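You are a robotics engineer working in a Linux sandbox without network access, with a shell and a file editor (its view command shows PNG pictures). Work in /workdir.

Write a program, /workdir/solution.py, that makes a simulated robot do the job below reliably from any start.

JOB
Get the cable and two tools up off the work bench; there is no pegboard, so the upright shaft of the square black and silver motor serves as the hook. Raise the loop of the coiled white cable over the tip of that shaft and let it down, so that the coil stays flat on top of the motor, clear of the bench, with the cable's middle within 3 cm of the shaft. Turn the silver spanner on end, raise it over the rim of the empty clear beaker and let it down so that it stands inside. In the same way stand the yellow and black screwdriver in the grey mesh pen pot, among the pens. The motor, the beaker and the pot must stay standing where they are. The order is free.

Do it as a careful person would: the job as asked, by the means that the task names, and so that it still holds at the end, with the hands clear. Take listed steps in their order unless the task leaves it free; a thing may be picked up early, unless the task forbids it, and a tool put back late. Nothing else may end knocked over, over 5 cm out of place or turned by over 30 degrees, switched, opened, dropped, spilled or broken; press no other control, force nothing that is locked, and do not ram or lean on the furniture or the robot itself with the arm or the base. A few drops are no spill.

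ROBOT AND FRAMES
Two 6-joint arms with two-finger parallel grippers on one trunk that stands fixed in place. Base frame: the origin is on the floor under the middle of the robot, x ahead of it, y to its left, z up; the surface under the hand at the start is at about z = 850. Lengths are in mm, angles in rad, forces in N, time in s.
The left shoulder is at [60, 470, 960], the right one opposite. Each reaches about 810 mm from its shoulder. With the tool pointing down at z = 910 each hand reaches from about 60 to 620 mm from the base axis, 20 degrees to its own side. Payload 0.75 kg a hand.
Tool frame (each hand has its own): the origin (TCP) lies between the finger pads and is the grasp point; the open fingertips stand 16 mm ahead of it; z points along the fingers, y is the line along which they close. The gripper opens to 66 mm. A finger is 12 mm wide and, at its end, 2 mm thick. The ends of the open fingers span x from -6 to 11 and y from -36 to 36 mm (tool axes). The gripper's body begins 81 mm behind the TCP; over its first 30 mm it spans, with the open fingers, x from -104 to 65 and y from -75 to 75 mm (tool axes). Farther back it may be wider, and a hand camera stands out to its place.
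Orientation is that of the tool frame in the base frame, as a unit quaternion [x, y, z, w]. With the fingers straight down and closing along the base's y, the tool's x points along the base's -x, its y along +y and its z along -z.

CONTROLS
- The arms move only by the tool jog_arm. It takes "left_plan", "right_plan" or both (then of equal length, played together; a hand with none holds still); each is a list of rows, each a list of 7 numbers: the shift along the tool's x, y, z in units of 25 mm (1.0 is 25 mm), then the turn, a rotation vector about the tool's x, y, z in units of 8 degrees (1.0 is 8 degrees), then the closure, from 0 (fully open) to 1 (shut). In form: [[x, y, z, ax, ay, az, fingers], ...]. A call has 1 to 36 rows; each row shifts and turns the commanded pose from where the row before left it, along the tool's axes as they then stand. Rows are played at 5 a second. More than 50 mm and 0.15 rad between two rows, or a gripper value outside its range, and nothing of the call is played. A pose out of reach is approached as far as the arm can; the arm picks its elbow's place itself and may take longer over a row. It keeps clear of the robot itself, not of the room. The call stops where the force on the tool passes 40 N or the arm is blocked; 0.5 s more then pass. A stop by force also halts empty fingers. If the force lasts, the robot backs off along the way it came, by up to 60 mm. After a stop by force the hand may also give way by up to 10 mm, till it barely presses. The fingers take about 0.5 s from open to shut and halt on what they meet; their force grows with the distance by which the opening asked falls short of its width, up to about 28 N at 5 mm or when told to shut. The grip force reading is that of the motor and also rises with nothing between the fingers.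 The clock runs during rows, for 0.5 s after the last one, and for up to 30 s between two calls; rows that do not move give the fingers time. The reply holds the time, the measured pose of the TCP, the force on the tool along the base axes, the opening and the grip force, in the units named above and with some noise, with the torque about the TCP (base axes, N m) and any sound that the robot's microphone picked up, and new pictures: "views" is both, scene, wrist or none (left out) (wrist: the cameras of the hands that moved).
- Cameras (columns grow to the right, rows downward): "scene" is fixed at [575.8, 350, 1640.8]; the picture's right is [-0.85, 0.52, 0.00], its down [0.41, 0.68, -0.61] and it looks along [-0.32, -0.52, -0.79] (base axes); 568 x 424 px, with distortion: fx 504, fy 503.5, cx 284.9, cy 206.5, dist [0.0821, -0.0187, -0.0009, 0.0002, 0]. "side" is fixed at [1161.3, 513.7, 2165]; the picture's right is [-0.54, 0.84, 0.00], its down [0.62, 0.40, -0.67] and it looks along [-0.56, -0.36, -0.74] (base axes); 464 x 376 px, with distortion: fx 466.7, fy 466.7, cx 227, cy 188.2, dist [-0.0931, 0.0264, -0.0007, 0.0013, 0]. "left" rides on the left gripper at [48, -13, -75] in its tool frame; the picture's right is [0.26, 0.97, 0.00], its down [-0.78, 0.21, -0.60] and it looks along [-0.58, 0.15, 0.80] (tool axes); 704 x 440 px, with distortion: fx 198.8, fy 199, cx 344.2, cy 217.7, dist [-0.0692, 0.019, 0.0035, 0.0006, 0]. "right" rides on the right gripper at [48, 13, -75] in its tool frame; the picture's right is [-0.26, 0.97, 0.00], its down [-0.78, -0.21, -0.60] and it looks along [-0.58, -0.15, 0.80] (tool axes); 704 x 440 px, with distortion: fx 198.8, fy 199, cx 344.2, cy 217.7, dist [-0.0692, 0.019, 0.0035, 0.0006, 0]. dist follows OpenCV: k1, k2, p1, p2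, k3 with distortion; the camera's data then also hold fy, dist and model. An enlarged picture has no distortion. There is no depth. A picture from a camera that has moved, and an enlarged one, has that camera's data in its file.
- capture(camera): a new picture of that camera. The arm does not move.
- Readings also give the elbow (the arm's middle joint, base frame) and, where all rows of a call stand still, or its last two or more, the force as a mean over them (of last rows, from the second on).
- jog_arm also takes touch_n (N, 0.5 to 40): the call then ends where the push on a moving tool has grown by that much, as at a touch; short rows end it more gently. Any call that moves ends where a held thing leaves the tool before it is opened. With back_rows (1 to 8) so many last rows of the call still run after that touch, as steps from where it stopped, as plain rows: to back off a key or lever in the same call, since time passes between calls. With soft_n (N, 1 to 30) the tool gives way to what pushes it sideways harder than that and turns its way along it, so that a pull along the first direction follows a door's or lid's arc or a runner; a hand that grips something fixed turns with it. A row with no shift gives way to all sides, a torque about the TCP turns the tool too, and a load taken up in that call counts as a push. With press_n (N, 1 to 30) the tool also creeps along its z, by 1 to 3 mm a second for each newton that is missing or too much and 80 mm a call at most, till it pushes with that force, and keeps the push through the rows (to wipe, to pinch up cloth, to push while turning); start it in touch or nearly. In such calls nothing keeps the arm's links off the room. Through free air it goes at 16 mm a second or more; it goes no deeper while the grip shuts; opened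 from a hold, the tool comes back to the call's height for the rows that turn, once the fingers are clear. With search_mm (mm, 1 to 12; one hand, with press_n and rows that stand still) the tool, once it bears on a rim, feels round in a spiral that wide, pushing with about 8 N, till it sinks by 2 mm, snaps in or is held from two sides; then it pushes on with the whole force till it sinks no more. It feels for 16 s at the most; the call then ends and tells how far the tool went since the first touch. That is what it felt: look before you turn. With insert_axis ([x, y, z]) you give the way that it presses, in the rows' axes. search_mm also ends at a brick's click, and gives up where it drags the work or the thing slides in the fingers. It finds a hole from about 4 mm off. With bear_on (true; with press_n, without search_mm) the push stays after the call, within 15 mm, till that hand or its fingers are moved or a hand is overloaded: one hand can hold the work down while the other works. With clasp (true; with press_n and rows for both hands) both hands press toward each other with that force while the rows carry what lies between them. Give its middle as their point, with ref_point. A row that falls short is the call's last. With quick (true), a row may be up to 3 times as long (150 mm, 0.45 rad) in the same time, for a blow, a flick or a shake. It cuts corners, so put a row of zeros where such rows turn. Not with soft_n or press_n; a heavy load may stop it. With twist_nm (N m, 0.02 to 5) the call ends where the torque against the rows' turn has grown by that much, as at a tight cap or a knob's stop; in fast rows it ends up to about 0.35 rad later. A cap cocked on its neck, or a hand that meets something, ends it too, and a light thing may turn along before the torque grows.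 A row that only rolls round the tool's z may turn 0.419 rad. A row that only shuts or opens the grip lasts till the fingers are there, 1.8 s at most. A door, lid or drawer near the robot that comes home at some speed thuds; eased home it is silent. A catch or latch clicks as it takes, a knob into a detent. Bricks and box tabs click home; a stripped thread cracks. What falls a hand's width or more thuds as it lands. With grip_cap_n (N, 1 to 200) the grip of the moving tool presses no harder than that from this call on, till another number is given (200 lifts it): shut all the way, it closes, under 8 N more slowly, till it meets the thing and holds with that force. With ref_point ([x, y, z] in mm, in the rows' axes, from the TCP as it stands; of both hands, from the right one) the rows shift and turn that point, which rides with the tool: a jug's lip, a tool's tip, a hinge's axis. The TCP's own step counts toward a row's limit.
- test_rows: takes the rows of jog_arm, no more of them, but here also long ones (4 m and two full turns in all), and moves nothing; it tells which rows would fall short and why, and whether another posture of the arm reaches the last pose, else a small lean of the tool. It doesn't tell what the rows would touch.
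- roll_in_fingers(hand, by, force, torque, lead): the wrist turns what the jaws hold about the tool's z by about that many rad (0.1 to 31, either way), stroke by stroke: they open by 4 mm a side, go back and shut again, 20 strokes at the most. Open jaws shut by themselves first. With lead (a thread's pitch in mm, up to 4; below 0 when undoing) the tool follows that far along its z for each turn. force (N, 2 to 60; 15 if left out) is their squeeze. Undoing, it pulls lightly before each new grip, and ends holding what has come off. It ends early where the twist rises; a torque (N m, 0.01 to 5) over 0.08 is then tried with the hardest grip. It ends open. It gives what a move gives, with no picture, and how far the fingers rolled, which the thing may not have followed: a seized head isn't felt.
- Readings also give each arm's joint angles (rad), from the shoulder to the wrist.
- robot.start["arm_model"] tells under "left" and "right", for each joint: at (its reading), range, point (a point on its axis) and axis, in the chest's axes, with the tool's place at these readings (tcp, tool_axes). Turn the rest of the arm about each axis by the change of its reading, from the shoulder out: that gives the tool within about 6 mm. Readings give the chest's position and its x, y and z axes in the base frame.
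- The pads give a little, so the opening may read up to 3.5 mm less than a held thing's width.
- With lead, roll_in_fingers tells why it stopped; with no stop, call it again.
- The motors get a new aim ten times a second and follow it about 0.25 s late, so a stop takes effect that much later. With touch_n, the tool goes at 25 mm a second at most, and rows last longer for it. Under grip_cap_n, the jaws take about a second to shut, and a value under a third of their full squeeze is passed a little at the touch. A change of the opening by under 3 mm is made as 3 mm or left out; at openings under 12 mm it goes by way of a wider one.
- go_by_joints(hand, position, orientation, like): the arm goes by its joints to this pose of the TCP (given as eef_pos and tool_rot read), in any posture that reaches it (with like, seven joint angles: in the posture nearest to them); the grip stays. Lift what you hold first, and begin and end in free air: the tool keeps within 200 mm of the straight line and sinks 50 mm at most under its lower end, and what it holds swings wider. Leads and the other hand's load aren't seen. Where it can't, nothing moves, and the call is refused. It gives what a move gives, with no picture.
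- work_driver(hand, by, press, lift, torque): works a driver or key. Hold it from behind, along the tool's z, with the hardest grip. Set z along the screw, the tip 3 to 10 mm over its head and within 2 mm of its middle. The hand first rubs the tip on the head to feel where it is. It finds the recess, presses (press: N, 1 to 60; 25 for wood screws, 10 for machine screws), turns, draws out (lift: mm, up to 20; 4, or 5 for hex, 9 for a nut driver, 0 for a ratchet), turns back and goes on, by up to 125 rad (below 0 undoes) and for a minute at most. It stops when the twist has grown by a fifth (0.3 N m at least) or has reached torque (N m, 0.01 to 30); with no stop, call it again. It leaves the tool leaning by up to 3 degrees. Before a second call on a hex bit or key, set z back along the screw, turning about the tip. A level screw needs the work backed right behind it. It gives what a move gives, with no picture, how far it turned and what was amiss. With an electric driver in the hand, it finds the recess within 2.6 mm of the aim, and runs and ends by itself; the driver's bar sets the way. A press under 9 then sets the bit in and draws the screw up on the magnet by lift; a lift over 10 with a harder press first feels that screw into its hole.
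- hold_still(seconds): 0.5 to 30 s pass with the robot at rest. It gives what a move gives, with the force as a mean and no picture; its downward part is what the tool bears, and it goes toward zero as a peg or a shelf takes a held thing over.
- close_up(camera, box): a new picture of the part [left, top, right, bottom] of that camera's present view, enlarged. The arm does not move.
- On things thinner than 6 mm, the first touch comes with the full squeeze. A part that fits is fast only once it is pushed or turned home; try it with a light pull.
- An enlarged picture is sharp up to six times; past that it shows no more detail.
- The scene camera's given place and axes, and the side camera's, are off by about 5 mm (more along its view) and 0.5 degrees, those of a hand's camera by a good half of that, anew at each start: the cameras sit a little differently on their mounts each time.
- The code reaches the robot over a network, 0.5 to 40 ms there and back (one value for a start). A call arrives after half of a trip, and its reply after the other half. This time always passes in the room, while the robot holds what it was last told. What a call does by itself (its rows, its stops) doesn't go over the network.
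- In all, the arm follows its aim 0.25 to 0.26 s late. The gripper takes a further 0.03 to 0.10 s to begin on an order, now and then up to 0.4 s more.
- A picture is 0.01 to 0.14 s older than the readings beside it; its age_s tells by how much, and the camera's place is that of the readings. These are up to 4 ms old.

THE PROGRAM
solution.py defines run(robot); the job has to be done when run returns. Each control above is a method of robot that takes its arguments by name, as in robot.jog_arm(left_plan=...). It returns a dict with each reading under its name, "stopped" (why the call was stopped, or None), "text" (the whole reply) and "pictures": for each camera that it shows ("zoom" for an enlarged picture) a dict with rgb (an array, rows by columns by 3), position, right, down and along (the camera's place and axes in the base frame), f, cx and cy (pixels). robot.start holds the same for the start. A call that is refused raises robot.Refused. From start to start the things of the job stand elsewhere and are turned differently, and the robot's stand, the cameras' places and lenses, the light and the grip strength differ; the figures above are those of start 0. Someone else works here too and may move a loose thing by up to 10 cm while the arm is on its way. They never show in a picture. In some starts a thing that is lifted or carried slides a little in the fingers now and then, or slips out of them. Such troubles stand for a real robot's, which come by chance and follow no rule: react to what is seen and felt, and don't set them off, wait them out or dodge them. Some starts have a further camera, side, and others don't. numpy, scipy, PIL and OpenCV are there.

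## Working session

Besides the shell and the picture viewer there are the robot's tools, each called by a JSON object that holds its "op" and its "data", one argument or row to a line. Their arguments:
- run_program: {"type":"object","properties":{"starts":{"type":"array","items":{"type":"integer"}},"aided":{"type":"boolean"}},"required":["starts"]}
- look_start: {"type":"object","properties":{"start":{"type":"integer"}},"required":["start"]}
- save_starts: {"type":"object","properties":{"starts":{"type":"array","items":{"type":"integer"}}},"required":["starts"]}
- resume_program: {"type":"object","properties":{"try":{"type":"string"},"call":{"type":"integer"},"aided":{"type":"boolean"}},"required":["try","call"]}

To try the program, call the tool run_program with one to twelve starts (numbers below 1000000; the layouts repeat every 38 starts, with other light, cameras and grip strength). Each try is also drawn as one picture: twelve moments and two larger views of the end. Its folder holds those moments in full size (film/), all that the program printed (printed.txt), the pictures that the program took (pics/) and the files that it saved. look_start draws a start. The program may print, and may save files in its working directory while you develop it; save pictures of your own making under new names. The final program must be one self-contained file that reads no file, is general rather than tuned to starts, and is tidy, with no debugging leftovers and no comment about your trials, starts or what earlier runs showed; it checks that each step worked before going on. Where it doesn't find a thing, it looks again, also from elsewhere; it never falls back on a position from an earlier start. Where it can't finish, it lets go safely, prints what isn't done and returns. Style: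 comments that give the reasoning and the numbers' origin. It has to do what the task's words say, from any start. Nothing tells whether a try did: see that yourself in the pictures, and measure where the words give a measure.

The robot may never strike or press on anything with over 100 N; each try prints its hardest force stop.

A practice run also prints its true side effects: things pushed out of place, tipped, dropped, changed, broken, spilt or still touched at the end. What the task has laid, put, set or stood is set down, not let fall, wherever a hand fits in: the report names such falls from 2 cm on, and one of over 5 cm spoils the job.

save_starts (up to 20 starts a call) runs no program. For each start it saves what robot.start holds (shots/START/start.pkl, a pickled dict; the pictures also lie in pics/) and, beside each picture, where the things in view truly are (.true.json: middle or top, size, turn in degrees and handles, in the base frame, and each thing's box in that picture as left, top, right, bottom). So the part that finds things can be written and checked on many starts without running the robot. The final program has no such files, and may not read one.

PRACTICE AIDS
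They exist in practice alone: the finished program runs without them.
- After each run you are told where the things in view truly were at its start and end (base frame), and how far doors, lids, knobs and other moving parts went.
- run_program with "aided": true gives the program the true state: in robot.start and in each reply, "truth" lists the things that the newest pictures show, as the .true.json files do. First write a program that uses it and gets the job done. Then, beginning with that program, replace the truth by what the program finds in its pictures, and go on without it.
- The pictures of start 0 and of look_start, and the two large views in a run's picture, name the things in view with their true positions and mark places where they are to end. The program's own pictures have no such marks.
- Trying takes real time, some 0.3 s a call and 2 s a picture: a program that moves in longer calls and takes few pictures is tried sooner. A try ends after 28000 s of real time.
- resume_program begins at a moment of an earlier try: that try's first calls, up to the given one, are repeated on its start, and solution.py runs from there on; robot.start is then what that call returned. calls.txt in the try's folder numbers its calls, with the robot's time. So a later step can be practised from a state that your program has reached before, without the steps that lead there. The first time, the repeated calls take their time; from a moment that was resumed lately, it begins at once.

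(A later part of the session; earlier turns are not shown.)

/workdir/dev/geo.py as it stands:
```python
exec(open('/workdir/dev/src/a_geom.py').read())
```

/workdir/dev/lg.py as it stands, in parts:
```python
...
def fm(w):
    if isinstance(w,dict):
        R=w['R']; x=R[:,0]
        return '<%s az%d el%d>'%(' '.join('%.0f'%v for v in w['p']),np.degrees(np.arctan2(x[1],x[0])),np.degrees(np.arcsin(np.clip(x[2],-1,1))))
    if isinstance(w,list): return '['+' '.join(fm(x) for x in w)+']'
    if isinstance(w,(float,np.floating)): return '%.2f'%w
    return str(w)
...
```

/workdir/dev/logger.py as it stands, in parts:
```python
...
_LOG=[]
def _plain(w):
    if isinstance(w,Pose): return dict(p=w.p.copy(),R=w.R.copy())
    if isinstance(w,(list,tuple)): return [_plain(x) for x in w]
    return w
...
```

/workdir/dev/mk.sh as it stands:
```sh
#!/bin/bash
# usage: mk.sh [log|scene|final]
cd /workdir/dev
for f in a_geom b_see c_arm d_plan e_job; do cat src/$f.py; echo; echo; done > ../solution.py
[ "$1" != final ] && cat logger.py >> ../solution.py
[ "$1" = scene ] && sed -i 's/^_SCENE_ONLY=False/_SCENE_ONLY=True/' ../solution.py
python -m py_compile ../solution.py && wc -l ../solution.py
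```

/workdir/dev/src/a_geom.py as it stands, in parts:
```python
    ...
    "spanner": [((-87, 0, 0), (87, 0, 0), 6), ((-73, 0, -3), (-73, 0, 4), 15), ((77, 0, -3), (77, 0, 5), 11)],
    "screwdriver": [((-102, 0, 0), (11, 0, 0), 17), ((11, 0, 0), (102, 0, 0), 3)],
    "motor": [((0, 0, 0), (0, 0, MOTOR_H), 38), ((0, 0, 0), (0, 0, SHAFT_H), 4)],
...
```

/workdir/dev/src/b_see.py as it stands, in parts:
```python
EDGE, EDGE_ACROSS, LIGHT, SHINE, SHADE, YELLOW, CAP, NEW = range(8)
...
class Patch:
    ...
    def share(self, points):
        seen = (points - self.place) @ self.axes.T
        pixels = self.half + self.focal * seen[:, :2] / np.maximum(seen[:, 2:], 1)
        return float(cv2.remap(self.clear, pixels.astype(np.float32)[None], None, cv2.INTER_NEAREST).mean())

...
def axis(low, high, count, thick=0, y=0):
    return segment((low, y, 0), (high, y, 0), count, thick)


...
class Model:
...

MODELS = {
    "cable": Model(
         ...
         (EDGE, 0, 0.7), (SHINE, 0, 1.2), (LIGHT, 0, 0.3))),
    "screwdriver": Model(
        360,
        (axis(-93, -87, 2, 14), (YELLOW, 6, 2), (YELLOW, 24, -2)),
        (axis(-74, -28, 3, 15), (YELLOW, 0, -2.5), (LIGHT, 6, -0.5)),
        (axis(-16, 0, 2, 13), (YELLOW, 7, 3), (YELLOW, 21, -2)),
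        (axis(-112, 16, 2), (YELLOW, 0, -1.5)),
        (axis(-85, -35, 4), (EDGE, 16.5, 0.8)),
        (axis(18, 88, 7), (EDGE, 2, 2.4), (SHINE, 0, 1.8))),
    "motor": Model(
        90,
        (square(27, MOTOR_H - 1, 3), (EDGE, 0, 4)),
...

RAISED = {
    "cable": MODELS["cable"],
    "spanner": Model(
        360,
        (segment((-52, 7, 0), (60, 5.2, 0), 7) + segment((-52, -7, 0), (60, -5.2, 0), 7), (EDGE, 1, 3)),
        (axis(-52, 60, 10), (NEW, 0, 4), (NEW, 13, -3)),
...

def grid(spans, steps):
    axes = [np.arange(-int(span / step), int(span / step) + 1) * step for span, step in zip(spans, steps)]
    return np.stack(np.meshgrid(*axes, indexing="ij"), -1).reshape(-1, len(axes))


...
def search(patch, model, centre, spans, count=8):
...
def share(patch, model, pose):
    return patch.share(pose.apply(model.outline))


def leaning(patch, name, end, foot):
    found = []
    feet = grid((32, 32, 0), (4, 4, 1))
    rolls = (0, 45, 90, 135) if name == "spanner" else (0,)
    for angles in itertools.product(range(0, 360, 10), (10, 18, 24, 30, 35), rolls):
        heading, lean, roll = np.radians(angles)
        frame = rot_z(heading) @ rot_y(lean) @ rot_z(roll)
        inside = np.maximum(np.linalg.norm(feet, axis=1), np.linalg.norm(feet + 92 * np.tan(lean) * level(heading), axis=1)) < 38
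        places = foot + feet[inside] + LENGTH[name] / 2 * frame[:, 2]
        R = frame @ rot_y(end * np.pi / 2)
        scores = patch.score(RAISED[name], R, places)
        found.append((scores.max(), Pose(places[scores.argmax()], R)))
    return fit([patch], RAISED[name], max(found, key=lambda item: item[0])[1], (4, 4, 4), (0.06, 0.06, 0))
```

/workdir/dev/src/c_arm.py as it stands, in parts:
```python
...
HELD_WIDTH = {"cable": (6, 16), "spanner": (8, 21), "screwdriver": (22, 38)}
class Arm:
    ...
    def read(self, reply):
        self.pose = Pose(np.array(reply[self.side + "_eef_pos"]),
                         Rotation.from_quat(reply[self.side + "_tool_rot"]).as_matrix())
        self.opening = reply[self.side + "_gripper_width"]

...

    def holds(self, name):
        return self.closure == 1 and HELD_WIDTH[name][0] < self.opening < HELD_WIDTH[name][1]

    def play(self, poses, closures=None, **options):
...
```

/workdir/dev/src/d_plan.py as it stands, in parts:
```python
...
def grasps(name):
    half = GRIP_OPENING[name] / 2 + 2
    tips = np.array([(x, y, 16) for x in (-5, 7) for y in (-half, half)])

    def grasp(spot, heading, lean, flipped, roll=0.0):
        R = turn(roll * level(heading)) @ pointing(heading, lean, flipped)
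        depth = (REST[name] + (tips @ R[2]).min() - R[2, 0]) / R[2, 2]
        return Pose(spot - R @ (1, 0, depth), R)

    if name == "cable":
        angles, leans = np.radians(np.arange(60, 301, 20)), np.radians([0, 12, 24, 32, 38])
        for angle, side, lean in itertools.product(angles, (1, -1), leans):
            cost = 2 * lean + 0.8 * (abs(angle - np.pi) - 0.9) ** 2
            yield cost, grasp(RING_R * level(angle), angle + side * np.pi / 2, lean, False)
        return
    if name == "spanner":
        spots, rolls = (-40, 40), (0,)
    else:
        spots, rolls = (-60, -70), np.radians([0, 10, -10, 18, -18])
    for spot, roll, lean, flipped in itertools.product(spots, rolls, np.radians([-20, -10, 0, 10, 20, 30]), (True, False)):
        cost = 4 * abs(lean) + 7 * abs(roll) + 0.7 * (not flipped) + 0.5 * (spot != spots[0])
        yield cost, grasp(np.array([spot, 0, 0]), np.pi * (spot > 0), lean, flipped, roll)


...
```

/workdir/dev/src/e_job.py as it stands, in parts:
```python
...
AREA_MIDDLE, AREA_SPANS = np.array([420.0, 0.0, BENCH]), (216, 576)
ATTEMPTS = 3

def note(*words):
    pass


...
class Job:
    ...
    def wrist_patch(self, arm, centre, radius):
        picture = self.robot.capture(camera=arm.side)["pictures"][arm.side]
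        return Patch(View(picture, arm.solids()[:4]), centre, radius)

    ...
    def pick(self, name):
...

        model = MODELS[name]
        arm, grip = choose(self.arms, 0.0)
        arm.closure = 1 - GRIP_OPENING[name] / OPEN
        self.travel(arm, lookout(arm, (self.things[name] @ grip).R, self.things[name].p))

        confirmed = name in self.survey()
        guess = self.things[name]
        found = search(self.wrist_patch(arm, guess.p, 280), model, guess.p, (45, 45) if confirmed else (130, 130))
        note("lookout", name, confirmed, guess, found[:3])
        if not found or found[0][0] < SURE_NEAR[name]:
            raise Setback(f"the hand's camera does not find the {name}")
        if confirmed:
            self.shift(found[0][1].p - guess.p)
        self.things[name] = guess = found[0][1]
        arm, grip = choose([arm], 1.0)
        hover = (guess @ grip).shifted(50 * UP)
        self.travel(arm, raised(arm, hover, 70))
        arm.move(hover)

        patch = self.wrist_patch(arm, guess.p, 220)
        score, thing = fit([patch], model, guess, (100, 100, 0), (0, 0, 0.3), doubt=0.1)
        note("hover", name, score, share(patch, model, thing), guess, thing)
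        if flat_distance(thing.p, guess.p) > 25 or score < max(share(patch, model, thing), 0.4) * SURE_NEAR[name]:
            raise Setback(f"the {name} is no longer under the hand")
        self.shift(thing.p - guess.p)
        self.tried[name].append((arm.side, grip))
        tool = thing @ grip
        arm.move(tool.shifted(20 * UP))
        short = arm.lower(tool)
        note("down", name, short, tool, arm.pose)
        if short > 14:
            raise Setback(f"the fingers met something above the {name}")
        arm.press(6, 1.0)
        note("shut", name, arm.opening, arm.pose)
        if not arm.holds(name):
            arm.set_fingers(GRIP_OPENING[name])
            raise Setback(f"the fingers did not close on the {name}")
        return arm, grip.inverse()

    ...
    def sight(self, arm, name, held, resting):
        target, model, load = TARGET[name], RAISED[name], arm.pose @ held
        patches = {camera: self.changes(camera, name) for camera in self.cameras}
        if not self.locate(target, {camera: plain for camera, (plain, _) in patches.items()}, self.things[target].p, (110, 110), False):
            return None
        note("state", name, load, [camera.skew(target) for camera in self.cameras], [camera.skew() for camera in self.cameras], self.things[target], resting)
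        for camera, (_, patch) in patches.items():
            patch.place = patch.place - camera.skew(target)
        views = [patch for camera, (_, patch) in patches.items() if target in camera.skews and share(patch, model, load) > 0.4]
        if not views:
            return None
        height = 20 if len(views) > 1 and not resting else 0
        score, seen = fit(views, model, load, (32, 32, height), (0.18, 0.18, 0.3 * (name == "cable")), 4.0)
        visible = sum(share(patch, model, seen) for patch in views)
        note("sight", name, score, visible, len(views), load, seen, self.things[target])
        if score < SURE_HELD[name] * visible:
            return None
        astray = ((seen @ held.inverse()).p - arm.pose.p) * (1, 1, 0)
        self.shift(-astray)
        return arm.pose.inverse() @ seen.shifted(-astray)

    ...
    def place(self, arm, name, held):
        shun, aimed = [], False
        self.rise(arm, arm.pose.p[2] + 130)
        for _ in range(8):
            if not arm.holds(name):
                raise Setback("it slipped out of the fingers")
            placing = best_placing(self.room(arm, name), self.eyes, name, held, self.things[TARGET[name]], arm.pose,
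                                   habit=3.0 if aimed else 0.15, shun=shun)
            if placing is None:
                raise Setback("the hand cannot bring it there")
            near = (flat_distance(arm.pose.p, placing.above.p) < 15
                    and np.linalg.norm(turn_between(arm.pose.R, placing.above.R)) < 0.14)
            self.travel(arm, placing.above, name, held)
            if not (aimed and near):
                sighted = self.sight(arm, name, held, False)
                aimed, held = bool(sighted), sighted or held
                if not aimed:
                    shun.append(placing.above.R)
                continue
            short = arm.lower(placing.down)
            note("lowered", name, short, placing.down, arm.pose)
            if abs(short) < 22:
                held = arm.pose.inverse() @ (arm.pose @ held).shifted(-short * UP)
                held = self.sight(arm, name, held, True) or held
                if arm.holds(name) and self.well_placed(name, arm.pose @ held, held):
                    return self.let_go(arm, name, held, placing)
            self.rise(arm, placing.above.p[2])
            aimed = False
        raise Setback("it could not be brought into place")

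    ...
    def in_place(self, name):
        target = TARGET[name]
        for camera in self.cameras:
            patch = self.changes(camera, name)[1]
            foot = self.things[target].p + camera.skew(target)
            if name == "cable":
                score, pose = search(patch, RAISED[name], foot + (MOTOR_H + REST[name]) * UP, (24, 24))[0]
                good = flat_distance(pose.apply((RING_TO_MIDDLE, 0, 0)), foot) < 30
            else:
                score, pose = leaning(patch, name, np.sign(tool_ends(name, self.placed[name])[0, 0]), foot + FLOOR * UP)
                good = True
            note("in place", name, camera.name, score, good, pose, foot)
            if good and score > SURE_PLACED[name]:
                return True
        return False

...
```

```bash
cd /workdir/dev; python - <<'E'
def sub(f,a,b,n=1):
    s=open(f).read(); assert s.count(a)>=1,(f,a); s=s.replace(a,b) if n==0 else s.replace(a,b,n); open(f,'w').write(s)
B='src/b_see.py'; C='src/c_arm.py'; D='src/d_plan.py'; J='src/e_job.py'
sub(B,'(axis(18, 88, 7), (EDGE, 2, 2.4)','(axis(14, 82, 7), (EDGE, 2, 2.4)')
s=open(B).read(); a=s.index('    "screwdriver": Model(',s.index('RAISED = {')); b=s.index('def grid(')
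s=s[:a]+'''    "screwdriver": Model(
        360,
        *HANDLE,
        (axis(22, 96, 8), (EDGE, 2, 2.5), (NEW, 0, 2.5), (NEW, 8, -2), (YELLOW, 0, -2)),
        (axis(110, 122, 3), (NEW, 0, -1))),
}
STOOD = {**RAISED, "screwdriver": Model(360, *HANDLE, (axis(-78, -24, 5), (NEW, 8, 2), (NEW, 25, -1.5), (EDGE, 16, 1)))}


'''+s[b:]
a=s.index('        (axis(-93, -87, 2, 14)'); b=s.index('        (axis(-85, -35, 4), (EDGE, 16.5')
s=s[:a]+'        *HANDLE,\n'+s[b:]
s=s.replace('        (axis(-85, -35, 4), (EDGE, 16.5, 0.8)),','        (axis(-75, -30, 4, 15), (LIGHT, 6, -0.5)),\n        (axis(-85, -35, 4), (EDGE, 16.5, 0.8)),')
s=s.replace('MODELS = {','''HANDLE = [(axis(-93, -87, 2, 14), (YELLOW, 6, 2), (YELLOW, 24, -2)),
          (axis(-74, -28, 3, 15), (YELLOW, 0, -2.5)),
          (axis(-16, 0, 2, 13), (YELLOW, 7, 3), (YELLOW, 21, -2)),
          (axis(-112, 16, 2), (YELLOW, 0, -1.5))]
MODELS = {''',1)
a=s.index('def leaning(')
s=s[:a]+s[a:].replace('RAISED[name]','STOOD[name]')
open(B,'w').write(s)
sub('src/a_geom.py','((-102, 0, 0), (11, 0, 0), 17), ((11, 0, 0), (102, 0, 0), 3)','((-102, 0, 0), (6, 0, 0), 17), ((6, 0, 0), (102, 0, 0), 3)')
sub(C,'''    def holds(self, name):
        return self.closure == 1 and HELD_WIDTH[name][0] < self.opening < HELD_WIDTH[name][1]
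''','''    def holds(self):
        return self.closure == 1 and self.opening > 1
''')
sub(J,'''        if not arm.holds(name):
            arm.set_fingers''','''        if not HELD_WIDTH[name][0] < arm.opening < HELD_WIDTH[name][1]:
            arm.set_fingers''')
sub(J,'arm.holds(name)','arm.holds()',0)
sub(J,'if abs(short) < 22:','if abs(short) < 25:')
sub(J,'ATTEMPTS = 3','ATTEMPTS = 6')
sub(D,'spots, rolls = (-60, -70),','spots, rolls = (-52, -64),')
sub(J,'note("lookout", name, confirmed, guess, found[:3])','note("lookout", name, confirmed, guess, found[:3], patch, arm.pose)')
sub(J,'''        found = search(self.wrist_patch(arm, guess.p, 280), model,''','''        patch = self.wrist_patch(arm, guess.p, 280)
        found = search(patch, model,''')
sub(J,'share(patch, model, thing), guess, thing)','share(patch, model, thing), guess, thing, patch, arm.pose)')
sub(J,'len(views), load, seen, self.things[target])','len(views), load, seen, self.things[target], views, resting, arm.pose)')
sub(J,'score, good, pose, foot)','score, good, pose, foot, patch, self.placed[name])')
s=open('logger.py').read()
s=s.replace("def _plain(w):\n","""_Patch=Patch
class Patch(_Patch):
    def __init__(s,view,centre,radius,earlier=None):
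        _Patch.__init__(s,view,centre,radius,earlier); s.src=(view,centre.copy(),radius,earlier)
def _view(v):
    if v is None: return None
    if not hasattr(v,'packed'): v.packed=dict(vars(v),rgb=cv2.imencode('.png',v.rgb)[1],clear=cv2.imencode('.png',v.clear)[1])
    return v.packed
def _plain(w):
    if isinstance(w,Patch): return dict(view=_view(w.src[0]),centre=w.src[1],radius=w.src[2],earlier=_view(w.src[3]),place=w.place.copy())
""")
open('logger.py','w').write(s)
sub('lg.py',"    if isinstance(w,dict):\n","    if isinstance(w,dict) and 'view' in w: return 'P'\n    if isinstance(w,dict):\n")
E
sed -n '/^HANDLE/,/^    "motor"/p' src/b_see.py; python evglob.py screwdriver scene,side 'range(38)'; python plantest.py 2 'range(38)' | cut -c1-200
```

```text
HANDLE = [(axis(-93, -87, 2, 14), (YELLOW, 6, 2), (YELLOW, 24, -2)),
          (axis(-74, -28, 3, 15), (YELLOW, 0, -2.5)),
          (axis(-16, 0, 2, 13), (YELLOW, 7, 3), (YELLOW, 21, -2)),
          (axis(-112, 16, 2), (YELLOW, 0, -1.5))]
MODELS = {
    "cable": Model(
        360,
        (circle((0, 0, 0), RING_R, 14, (-70, 250)), (EDGE, RING_TUBE, 3), (LIGHT, 0, 4), (LIGHT, 10, -4)),
        (axis(57, 71, 2, y=12.5) + axis(57, 71, 2, y=-12.5), (EDGE, 6, 1.2), (LIGHT, 0, 1.8), (LIGHT, 12, -1))),
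    "spanner": Model(
        360,
        (segment((-52, 7.5, 0), (60, 5.2, 0), 7) + segment((-52, -7.5, 0), (60, -5.2, 0), 7), (EDGE, 0, 2)),
        (axis(-52, 60, 6), (LIGHT, 2, 1.5), (SHINE, 3, 1), (LIGHT, 11, -0.7), (EDGE, 19, -0.5), (YELLOW, 0, -2)),
        (axis(-115, -97, 2) + axis(97, 115, 2), (EDGE, 5, -0.7)),
        (circle((75.5, 0, 1), 8.5, 8, (-140, 140)), (EDGE, 0, 2), (SHINE, 0, 0.3)),
        (circle((75.5, 0, 1), 2, 2), (SHINE, 0, -0.4), (SHADE, 0, 1)),
        (circle((-72, 0, 0), 12.5, 3, (50, 145)) + circle((-72, 0, 0), 12.5, 3, (-145, -50)),
         (EDGE, 0, 0.7), (SHINE, 0, 1.2), (LIGHT, 0, 0.3))),
    "screwdriver": Model(
        360,
        *HANDLE,
        (axis(-75, -30, 4, 15), (LIGHT, 6, -0.5)),
        (axis(-85, -35, 4), (EDGE, 16.5, 0.8)),
        (axis(14, 82, 7), (EDGE, 2, 2.4), (SHINE, 0, 1.8))),
    "motor": Model(
time 1.5765054821968079
screwdriver scene 38 true [0.61 0.78 0.96 1.01] false [0.54 0.62 0.68] err 10.0 27.8 yaw -0.0 [3. 3. 4.]
   along bias -2.6 8.7
   weak: [(6, 0.64, 0.57, [326, 134])]
screwdriver side 38 true [0.55 0.65 0.87 0.99] false [0.53 0.59 0.68] err 7.4 15.3 yaw -0.2 [3. 4. 4.]
   along bias -3.1 5.7
   weak: [(21, 0.7, 0.67, [410, 44])]
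 0 ca r c 2.8 ln-24/  0 gap30/28/ 0 lk174 up130 v9,9/9,8 0s | sp r c 2.1 ln  0/  0 gap17/30/17 lk176 up130 v8,9/9,8 0s | sc l c 3.3 ln -9/ 18 gap21/17/13 lk174 up130 v9,9/9,9 1s 
 1 ca r c 1.6 ln-12/  0 gap30/28/ 0 lk175 up130 v8,9/8,6 1s | sp r c 1.1 ln  9/  0 gap30/30/25 lk175 up130 v9,9/9,8 0s | sc l c 2.8 ln -9/ 10 gap26/27/14 lk175 up130 v9,9/9,9 1s 
 2 ca l c 1.5 ln-38/  0 gap30/26/ 0 lk172 up130 v8,9/7,7 0s | sp r c 2.3 ln  0/  0 gap21/30/17 lk176 up130 v9,9/9,8 0s | sc l c 4.4 ln  0/  0 gap17/30/11 lk176 up130 v8,9/9,8 0s 
 3 ca r c 1.5 ln-38/  0 gap30/18/ 0 lk172 up130 v7,9/7,9 0s | sp r c 0.5 ln 29/  0 gap28/30/27 lk173 up130 v9,9/9,9 0s | sc l c 3.8 ln  0/  0 gap16/30/11 lk176 up130 v9,9/9,9 1s 
 4 ca r c 1.4 ln  0/  0 gap27/27/ 0 lk176 up130 v9,9/8,7 0s | sp r c 0.6 ln  9/  0 gap21/30/25 lk175 up130 v8,9/8,8 0s | sc l c 6.9 ln  0/  0 gap17/30/ 9 lk176 up130 v7,9/7,7 1s 
 5 ca r c 1.3 ln-12/  0 gap30/27/ 0 lk175 up130 v8,9/7,7 0s | sp r c 0.5 ln 20/  0 gap25/30/26 lk175 up130 v9,9/9,9 0s | sc l c 3.4 ln  0/  0 gap17/30/12 lk176 up130 v9,9/9,8 1s 
 6 ca r c 1.4 ln  0/  0 gap26/29/ 0 lk176 up130 v8,9/8,6 1s | sp r c 0.8 ln  9/  0 gap30/30/25 lk175 up130 v9,9/9,9 0s | sc l c 4.0 ln  0/  0 gap12/30/12 lk176 up130 v7,9/7,9 1s 
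 7 ca r c 1.5 ln-24/  0 gap30/26/ 0 lk174 up130 v8,9/7,7 0s | sp r c 0.7 ln 20/  0 gap30/30/26 lk175 up130 v9,9/9,9 0s | sc l c 3.2 ln  0/-10 gap24/30/13 lk175 up130 v9,9/9,9 1s 
 8 ca l c 1.8 ln  0/  0 gap30/29/ 0 lk176 up130 v8,9/7,7 1s | sp r c 1.0 ln  9/  0 gap25/30/25 lk175 up130 v9,9/9,9 0s | sc l c 3.4 ln  0/-10 gap21/30/13 lk175 up130 v9,9/9,9 1s 
 9 ca r c 1.8 ln-24/  0 gap30/29/ 0 lk174 up130 v7,9/6,6 1s | sp r c 1.9 ln  0/  0 gap17/30/17 lk176 up130 v9,9/9,9 0s | sc l c 4.3 ln -9/ 10 gap24/30/11 lk175 up130 v9,9/9,9 2s 
10 ca r c 1.6 ln  0/  0 gap30/29/ 0 lk176 up130 v8,9/8,7 1s | sp r c 1.8 ln  0/  0 gap17/30/17 lk176 up130 v8,9/7,8 0s | sc l c 4.3 ln  0/  0 gap17/30/10 lk176 up130 v9,9/9,9 0s 
11 ca r c 1.2 ln-24/  0 gap30/26/ 0 lk174 up130 v8,9/8,7 0s | sp r c 0.9 ln  9/  0 gap30/30/25 lk175 up130 v9,9/9,9 0s | sc l c 4.2 ln  0/  0 gap17/30/12 lk176 up130 v9,9/9,9 0s 
12 ca r c 1.5 ln  0/  0 gap30/27/ 0 lk176 up130 v8,9/8,6 1s | sp r c 2.5 ln  0/  0 gap17/30/17 lk176 up130 v9,9/9,9 0s | sc l c 3.1 ln  9/ -9 gap28/30/14 lk175 up130 v9,9/9,9 1s spanner/side 0.3 beake
13 ca l c 1.8 ln-32/  0 gap30/26/ 0 lk173 up130 v9,9/9,9 0s | sp r c 0.8 ln  9/  0 gap30/30/25 lk175 up130 v9,9/9,9 0s | sc l c 3.5 ln  0/-10 gap30/30/13 lk175 up130 v9,9/9,9 1s 
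14 ca l c 1.4 ln-38/  0 gap30/28/ 0 lk172 up130 v8,9/7,6 0s | sp r c 0.9 ln  9/  0 gap30/28/25 lk175 up130 v9,9/9,9 0s | sc l c 4.1 ln  0/  0 gap30/30/11 lk176 up130 v9,9/9,9 2s 
15 ca r c 2.6 ln-12/  0 gap26/26/ 0 lk175 up130 v8,9/8,7 1s | sp r c 0.9 ln  9/  0 gap30/30/25 lk175 up130 v9,9/9,9 0s | sc l c 4.2 ln  0/  0 gap17/30/11 lk176 up130 v9,9/9,8 0s 
16 ca r c 1.5 ln-32/  0 gap30/29/ 0 lk173 up130 v7,9/7,7 0s | sp r c 0.8 ln  9/  0 gap30/30/25 lk175 up130 v9,9/9,9 0s | sc l c 3.4 ln  0/ 10 gap30/30/13 lk175 up130 v8,9/9,9 1s 
17 ca r c 1.4 ln-24/  0 gap30/29/ 0 lk174 up130 v8,9/7,7 0s | sp r c 0.8 ln  9/  0 gap30/30/25 lk175 up130 v9,9/9,9 0s | sc l c 4.6 ln  0/  0 gap16/30/ 9 lk176 up130 v8,9/8,9 0s 
18 ca r c 1.8 ln-38/  0 gap30/15/ 0 lk172 up130 v8,9/8,6 0s | sp r c 0.7 ln  9/  0 gap17/30/25 lk175 up130 v8,9/8,6 0s | sc l c 5.0 ln -9/  0 gap11/30/ 9 lk175 up130 v8,9/8,8 1s motor/side 0.0 spanner
19 ca r c 1.3 ln-24/  0 gap30/29/ 0 lk174 up120 v8,9/8,7 0s | sp r c 0.4 ln  9/  0 gap25/30/25 lk175 up130 v9,9/9,9 0s | sc l c 3.5 ln  0/-10 gap29/28/13 lk175 up130 v9,9/9,8 1s 
20 ca r c 1.6 ln-12/  0 gap30/28/ 0 lk175 up130 v8,9/8,6 1s | sp r c 0.8 ln  9/  0 gap30/30/25 lk175 up130 v9,9/9,9 0s | sc l c 2.4 ln 29/  0 gap30/29/20 lk173 up130 v9,9/9,9 2s 
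21 ca r c 1.5 ln  0/  0 gap30/26/ 0 lk176 up130 v8,9/7,6 1s | sp r c 0.4 ln 29/  0 gap17/28/27 lk173 up130 v9,9/9,9 0s | sc l c 5.3 ln  0/ 18 gap14/28/ 9 lk175 up130 v9,9/9,9 1s 
22 ca r c 3.6 ln-38/  0 gap24/28/ 0 lk172 up130 v8,9/8,8 0s | sp r c 1.9 ln  0/  0 gap17/30/17 lk176 up130 v9,9/9,8 0s | sc l c 4.6 ln  0/  0 gap16/30/ 9 lk176 up130 v9,9/9,9 1s 
23 ca r c 1.5 ln-12/  0 gap23/29/ 0 lk175 up130 v8,9/8,7 1s | sp r c 0.9 ln  9/  0 gap30/30/25 lk175 up130 v8,9/8,6 0s | sc l c 3.9 ln  0/  0 gap17/30/12 lk176 up130 v9,9/9,9 0s motor/side 0.4 spanner
24 ca r c 1.5 ln-12/  0 gap30/29/ 0 lk175 up130 v8,9/8,6 1s | sp r c 2.1 ln  0/  0 gap 6/30/17 lk176 up130 v9,9/9,9 0s | sc l c 4.7 ln  0/  0 gap16/30/11 lk176 up130 v9,9/9,9 1s 
25 ca r c 1.4 ln  0/  0 gap29/28/ 0 lk176 up130 v8,9/8,6 0s | sp r c 2.0 ln  0/  0 gap15/30/17 lk176 up130 v8,9/9,8 0s | sc l c 7.7 ln  0/-10 gap18/30/10 lk175 up130 v8,9/9,8 2s 
26 ca r c 2.4 ln-32/  0 gap30/29/ 0 lk173 up130 v7,9/7,6 1s | sp r c 1.7 ln  0/  0 gap17/30/17 lk176 up130 v9,9/9,9 0s | sc l c 3.2 ln  0/-10 gap24/30/13 lk175 up130 v9,9/9,9 1s 
27 ca r c 1.9 ln-38/  0 gap30/28/ 0 lk172 up130 v8,9/8,7 0s | sp r c 0.9 ln  9/  0 gap30/30/25 lk175 up130 v9,9/9,9 0s | sc l c 5.3 ln  0/-18 gap22/30/ 9 lk175 up130 v9,9/8,8 1s 
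28 ca r c 1.4 ln-24/  0 gap30/29/ 0 lk174 up130 v8,9/8,7 1s | sp r c 0.8 ln  9/  0 gap30/30/25 lk175 up130 v9,9/9,9 0s | sc l c 3.5 ln  0/-10 gap30/30/13 lk175 up130 v8,9/9,8 1s 
29 ca r c 1.5 ln-38/  0 gap30/29/ 0 lk172 up130 v8,9/7,7 0s | sp r c 0.8 ln  9/  0 gap30/30/25 lk175 up130 v9,9/9,8 0s | sc l c 3.2 ln  0/-10 gap30/30/13 lk175 up130 v8,9/8,9 1s 
30 ca r c 1.8 ln-24/  0 gap30/27/ 0 lk174 up130 v7,9/6,6 0s | sp r c 1.2 ln  9/  0 gap30/30/25 lk175 up130 v9,9/9,9 0s | sc l c 3.6 ln  0/-10 gap30/30/13 lk175 up130 v8,9/8,9 1s 
31 ca r c 2.7 ln-38/  0 gap26/29/ 0 lk172 up130 v7,9/8,7 0s | sp r c 0.9 ln  9/  0 gap30/30/25 lk175 up130 v8,9/8,8 0s | sc l c 3.7 ln  9/ -9 gap 8/30/14 lk175 up130 v8,9/9,8 1s 
32 ca r c 1.9 ln  0/  0 gap28/28/ 0 lk176 up130 v8,9/8,6 1s | sp r c 6.0 ln -9/  0 gap 4/30/ 8 lk175 up130 v8,9/8,6 0s | sc l c 4.5 ln  0/  0 gap17/30/12 lk176 up130 v9,9/9,8 1s motor/side 0.7 beaker/
33 ca r c 2.7 ln-38/  0 gap23/29/ 0 lk172 up130 v7,9/7,7 0s | sp r c 3.1 ln  0/  0 gap17/30/17 lk176 up130 v7,9/8,7 0s | sc l c 2.7 ln 29/  0 gap30/30/21 lk173 up130 v9,9/9,8 2s motor/side 0.4
34 ca r c 1.4 ln  0/  0 gap30/26/ 0 lk176 up130 v8,9/8,6 1s | sc l c 5.3 ln  0/  0 gap17/30/ 9 lk176 up130 v9,9/9,8 1s 
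35 ca r c 1.9 ln-32/  0 gap30/25/ 0 lk173 up130 v8,9/8,7 0s | sp r c 1.7 ln  0/  0 gap17/30/17 lk176 up130 v9,9/9,9 0s | sc l c 3.6 ln  9/  0 gap24/30/13 lk175 up130 v9,9/9,9 1s 
36 ca r c 1.4 ln  0/  0 gap30/26/ 0 lk176 up130 v8,9/8,6 1s | sp r c 1.8 ln  0/  0 gap17/30/17 lk176 up130 v7,9/7,8 0s | sc l c 3.7 ln -9/ 18 gap22/30/12 lk174 up130 v9,9/9,9 1s 
37 ca r c 1.4 ln  0/  0 gap30/27/ 0 lk176 up130 v8,9/8,6 1s | sp r c 1.0 ln  9/  0 gap30/30/25 lk175 up130 v9,9/9,9 0s | sc l c 4.2 ln  0/  0 gap16/30/10 lk176 up130 v8,9/9,8 1s 
```

```bash
cd /workdir/dev; sed -i 's/spots, rolls = (-52, -64),/spots, rolls = (-58, -70),/' src/d_plan.py; ./mk.sh log
```

```text
1155 ../solution.py
```

{"op": "run_program", "data": {
  "starts": [2,3,9,14,18,21,24,25,27,32,33,34],
  "aided": true
}}

```text
start 2: the program ran to its end; ended at 738 s after 412 calls; force stops 1, the hardest at 40 N; side effects: pen pot tipped; pot pen tipped; pot pen tipped; pot pen tipped; pot pen was pushed out of place; pen pot was pushed out of place; picture: runs/009_start2/film.png
truly, at the start (base frame, mm): coiled cable middle [386.0, 88.0, 857.0], turned -90.0 degrees; servo motor middle [410.0, -33.0, 897.0], turned -134.0 degrees; spanner middle [363.0, -218.0, 854.0], turned 79.0 degrees; beaker top [534.0, -168.0, 854.0], turned -95.0 degrees; cross screwdriver middle [348.0, 276.0, 865.0], turned -131.0 degrees; pen pot top [494.0, 149.0, 854.0], turned 110.0 degrees; ballpoint pen middle [466.0, 154.0, 924.0], turned 110.0 degrees; ballpoint pen middle [504.0, 123.0, 924.0], turned 110.0 degrees; ballpoint pen middle [512.0, 171.0, 924.0], turned 110.0 degrees; lab beaker middle [534.0, -166.0, 897.0], turned -95.0 degrees; pen pot middle [494.0, 149.0, 899.0],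 turned 110.0 degrees; turntable switch middle [572.0, -230.0, 905.0], turned to -25.0 degrees (shut -25.0, open 25.0); blue ball middle [602.0, 212.0, 882.0], turned -90.0 degrees; wooden ball middle [602.0, 136.0, 879.0], turned -90.0 degrees; red ball middle [602.0, 288.0, 884.0], turned -90.0 degrees; speed dial middle [578.0, -380.0, 910.0], turned to -50.0 degrees (shut -50.0, open 50.0)
truly, at the end (base frame, mm): coiled cable middle [402.0, -38.0, 927.0], turned -134.0 degrees; servo motor middle [410.0, -33.0, 897.0], turned -134.0 degrees; spanner middle [175.0, -331.0, 1093.0], turned -129.0 degrees; beaker top [534.0, -168.0, 854.0], turned -95.0 degrees; cross screwdriver middle [347.0, 273.0, 865.0], turned -132.0 degrees; pen pot top [453.0, 115.0, 890.0], turned 58.0 degrees; ballpoint pen middle [363.0, 160.0, 857.0], turned 55.0 degrees; ballpoint pen middle [377.0, 172.0, 857.0], turned 55.0 degrees; ballpoint pen middle [377.0, 161.0, 857.0], turned 54.0 degrees; pen pot middle [414.0, 139.0, 889.0], turned 58.0 degrees; hex key middle [410.0, -463.0, 853.0], turned -90.0 degrees; jar lid middle [340.0, 630.0, 949.0], turned -90.0 degrees; bead jar middle [340.0, 630.0, 901.0], turned -90.0 degrees; lab beaker middle [534.0, -166.0, 897.0], turned -95.0 degrees; turntable switch middle [572.0, -230.0, 905.0], turned to -25.0 degrees (shut -25.0, open 25.0); speed dial middle [578.0, -380.0, 910.0], turned to -50.0 degrees (shut -50.0, open 50.0)
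truly, parts that move: turntable switch turns from -25 (shut) to 25 (open) degrees: -25 at the start, -25 to -25 on the way, -25 at the end; speed dial turns from -50 (shut) to 50 (open) degrees: -50 at the start, -50 to -50 on the way, -50 at the end; reset button slides from 0 (shut) to 4 (open) mm: -0 at the start, -0 to -0 on the way, -0 at the end; roll timer switch turns from -25 (shut) to 25 (open) degrees: -25 at the start, -25 to -25 on the way, -25 at the end; grey bench drawer slides from 0 (shut) to 330 (open) mm: 0 at the start, 0 to 0 on the way, 0 at the end; bench scale tare button slides from 0 (shut) to 2 (open) mm: -0 at the start, -0 to -0 on the way, -0 at the end; touch meter switch turns from -25 (shut) to 25 (open) degrees: 25 at the start, 25 to 25 on the way, 25 at the end; turntable platter turns from 0 (shut) to 360 (open) degrees: 0 at the start, 0 to 0 on the way, 0 at the end
Setback: the right arm was stopped in row 4 (right hand): the held thing left the tool; the commanded pose is now the measured one.
Setback: the fingers did not close on the spanner.
Setback: the right arm was stopped in row 11 (right hand): the held thing left the tool; the commanded pose is now the measured one.
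Setback: it could not be brought into place.
Setback: the pot is nowhere to be seen.
Setback: the pot is nowhere to be seen.
Setback: the right arm was stopped in row 11 (right hand): the held thing left the tool; the commanded pose is now the measured one.
Setback: the right arm was stopped in row 11 (right hand): the held thing left the tool; the commanded pose is now the measured one.
Setback: the right arm was stopped in row 1 (right hand): the force on the tool passed its limit at 40 N (the readings are from after the stop); the commanded pose is now the measured one.
Setback: the pot is nowhere to be seen.
Setback: the pot is nowhere to be seen.
Setback: the pot is nowhere to be seen.
The cable is in its place at the motor.
Not done: the spanner is not at the beaker.
Not done: the screwdriver is not at the pot.

start 3: the program ran to its end; ended at 238 s after 124 calls; force stops 0; side effects: none; picture: runs/009_start3/film.png
truly, at the start (base frame, mm): coiled cable middle [311.0, 1.0, 857.0], turned -90.0 degrees; servo motor middle [455.0, -15.0, 897.0], turned 112.0 degrees; spanner middle [405.0, -193.0, 854.0], turned 172.0 degrees; beaker top [383.0, -297.0, 854.0], turned -117.0 degrees; cross screwdriver middle [321.0, 330.0, 865.0], turned -77.0 degrees; pen pot top [313.0, 117.0, 854.0], turned 87.0 degrees; ballpoint pen middle [338.0, 130.0, 924.0], turned 87.0 degrees; ballpoint pen middle [290.0, 133.0, 924.0], turned 86.0 degrees; ballpoint pen middle [311.0, 89.0, 924.0], turned 87.0 degrees; pen pot middle [313.0, 117.0, 899.0], turned 87.0 degrees; wooden ball middle [516.0, 149.0, 879.0], turned -90.0 degrees; blue ball middle [516.0, 225.0, 882.0], turned -90.0 degrees; red ball middle [516.0, 301.0, 884.0], turned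 -90.0 degrees; lab beaker middle [384.0, -295.0, 897.0], turned -117.0 degrees; ball tray middle [554.0, 225.0, 863.0], turned -90.0 degrees; turntable switch middle [522.0, -180.0, 905.0], turned to -25.0 degrees (shut -25.0, open 25.0)
truly, at the end (base frame, mm): coiled cable middle [452.0, -28.0, 927.0], turned -105.0 degrees; servo motor middle [455.0, -15.0, 897.0], turned 112.0 degrees; spanner middle [395.0, -280.0, 929.0], turned 56.0 degrees; beaker top [383.0, -297.0, 854.0], turned -116.0 degrees; cross screwdriver middle [340.0, 99.0, 954.0], turned 156.0 degrees; pen pot top [313.0, 117.0, 854.0], turned 87.0 degrees; ballpoint pen middle [308.0, 140.0, 921.0], turned 79.0 degrees; ballpoint pen middle [316.0, 119.0, 918.0], turned 80.0 degrees; lab beaker middle [384.0, -296.0, 897.0], turned -116.0 degrees; ballpoint pen middle [311.0, 89.0, 924.0], turned 87.0 degrees; pen pot middle [313.0, 117.0, 899.0], turned 87.0 degrees; hex key middle [324.0, -450.0, 853.0], turned -90.0 degrees; speed dial middle [528.0, -330.0, 910.0], turned to -50.0 degrees (shut -50.0, open 50.0); red ball middle [516.0, 301.0, 884.0], turned -90.0 degrees; blue ball middle [516.0, 225.0, 882.0], turned -90.0 degrees; turntable switch middle [522.0, -180.0, 905.0], turned to -25.0 degrees (shut -25.0, open 25.0)
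truly, parts that move: turntable switch turns from -25 (shut) to 25 (open) degrees: -25 at the start, -25 to -25 on the way, -25 at the end; speed dial turns from -50 (shut) to 50 (open) degrees: -50 at the start, -50 to -50 on the way, -50 at the end; reset button slides from 0 (shut) to 4 (open) mm: -0 at the start, -0 to -0 on the way, -0 at the end; roll timer switch turns from -25 (shut) to 25 (open) degrees: -25 at the start, -25 to -25 on the way, -25 at the end; turntable platter turns from 0 (shut) to 360 (open) degrees: 0 at the start, 0 to 0 on the way, 0 at the end; touch meter switch turns from -25 (shut) to 25 (open) degrees: 25 at the start, 25 to 25 on the way, 25 at the end; zero button slides from 0 (shut) to 4 (open) mm: -0 at the start, -0 to -0 on the way, -0 at the end; bench scale tare button slides from 0 (shut) to 2 (open) mm: -0 at the start, -0 to -0 on the way, -0 at the end
The cable is in its place at the motor.
The spanner is in its place at the beaker.
The screwdriver is in its place at the pot.

start 9: the program ran to its end; ended at 267 s after 156 calls; force stops 0; side effects: none; picture: runs/009_start9/film.png
truly, at the start (base frame, mm): coiled cable middle [294.0, -100.0, 857.0], turned -90.0 degrees; servo motor middle [462.0, -34.0, 897.0], turned -62.0 degrees; spanner middle [294.0, -378.0, 854.0], turned 170.0 degrees; beaker top [418.0, -190.0, 854.0], turned 2.0 degrees; cross screwdriver middle [298.0, 189.0, 865.0], turned -66.0 degrees; pen pot top [457.0, 81.0, 854.0], turned -70.0 degrees; lab beaker middle [416.0, -190.0, 897.0], turned 2.0 degrees; turntable switch middle [522.0, -280.0, 905.0], turned to -25.0 degrees (shut -25.0, open 25.0); ballpoint pen middle [439.0, 59.0, 924.0], turned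 -69.0 degrees; ballpoint pen middle [447.0, 107.0, 924.0], turned -70.0 degrees; speed dial middle [528.0, -430.0, 910.0], turned to -50.0 degrees (shut -50.0, open 50.0); ballpoint pen middle [485.0, 76.0, 924.0], turned -70.0 degrees; pen pot middle [457.0, 81.0, 899.0], turned -70.0 degrees; reset button middle [630.0, -165.0, 899.0], slid to -0.0 (shut 0.0, open 4.0); roll timer switch middle [623.0, -95.0, 900.0], turned to -25.0 degrees (shut -25.0, open 25.0); turntable platter middle [675.0, -368.0, 906.0], turned to 0.0 degrees (shut 0.0, open 360.0)
truly, at the end (base frame, mm): coiled cable middle [464.0, -42.0, 927.0], turned -91.0 degrees; servo motor middle [462.0, -34.0, 897.0], turned -62.0 degrees; spanner middle [435.0, -198.0, 929.0], turned 158.0 degrees; beaker top [419.0, -190.0, 854.0], turned 2.0 degrees; cross screwdriver middle [476.0, 55.0, 954.0], turned 129.0 degrees; pen pot top [457.0, 81.0, 854.0], turned -70.0 degrees; jar lid middle [290.0, 580.0, 949.0], turned -90.0 degrees; lab beaker middle [417.0, -190.0, 897.0], turned 2.0 degrees; bead jar middle [290.0, 580.0, 901.0], turned -90.0 degrees; ballpoint pen middle [438.0, 59.0, 924.0], turned -59.0 degrees; turntable switch middle [522.0, -280.0, 905.0], turned to -25.0 degrees (shut -25.0, open 25.0); ballpoint pen middle [468.0, 86.0, 914.0], turned -27.0 degrees; pen pot middle [457.0, 81.0, 899.0], turned -70.0 degrees; bench scale tare button middle [514.0, 345.0, 869.0], slid to -0.0 (shut 0.0, open 2.0); ballpoint pen middle [482.0, 70.0, 924.0], turned -70.0 degrees; chequered calibration board middle [420.0, 580.0, 913.0], turned -90.0 degrees
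truly, parts that move: turntable switch turns from -25 (shut) to 25 (open) degrees: -25 at the start, -25 to -25 on the way, -25 at the end; speed dial turns from -50 (shut) to 50 (open) degrees: -50 at the start, -50 to -50 on the way, -50 at the end; reset button slides from 0 (shut) to 4 (open) mm: -0 at the start, -0 to -0 on the way, -0 at the end; roll timer switch turns from -25 (shut) to 25 (open) degrees: -25 at the start, -25 to -25 on the way, -25 at the end; turntable platter turns from 0 (shut) to 360 (open) degrees: 0 at the start, 0 to 0 on the way, 0 at the end; touch meter switch turns from -25 (shut) to 25 (open) degrees: 25 at the start, 25 to 25 on the way, 25 at the end; bench scale tare button slides from 0 (shut) to 2 (open) mm: -0 at the start, -0 to -0 on the way, -0 at the end; zero button slides from 0 (shut) to 4 (open) mm: -0 at the start, -0 to -0 on the way, -0 at the end
Setback: the screwdriver is no longer under the hand.
The cable is in its place at the motor.
The spanner is in its place at the beaker.
The screwdriver is in its place at the pot.

start 14: the program ran to its end; ended at 232 s after 147 calls; force stops 0; side effects: none; picture: runs/009_start14/film.png
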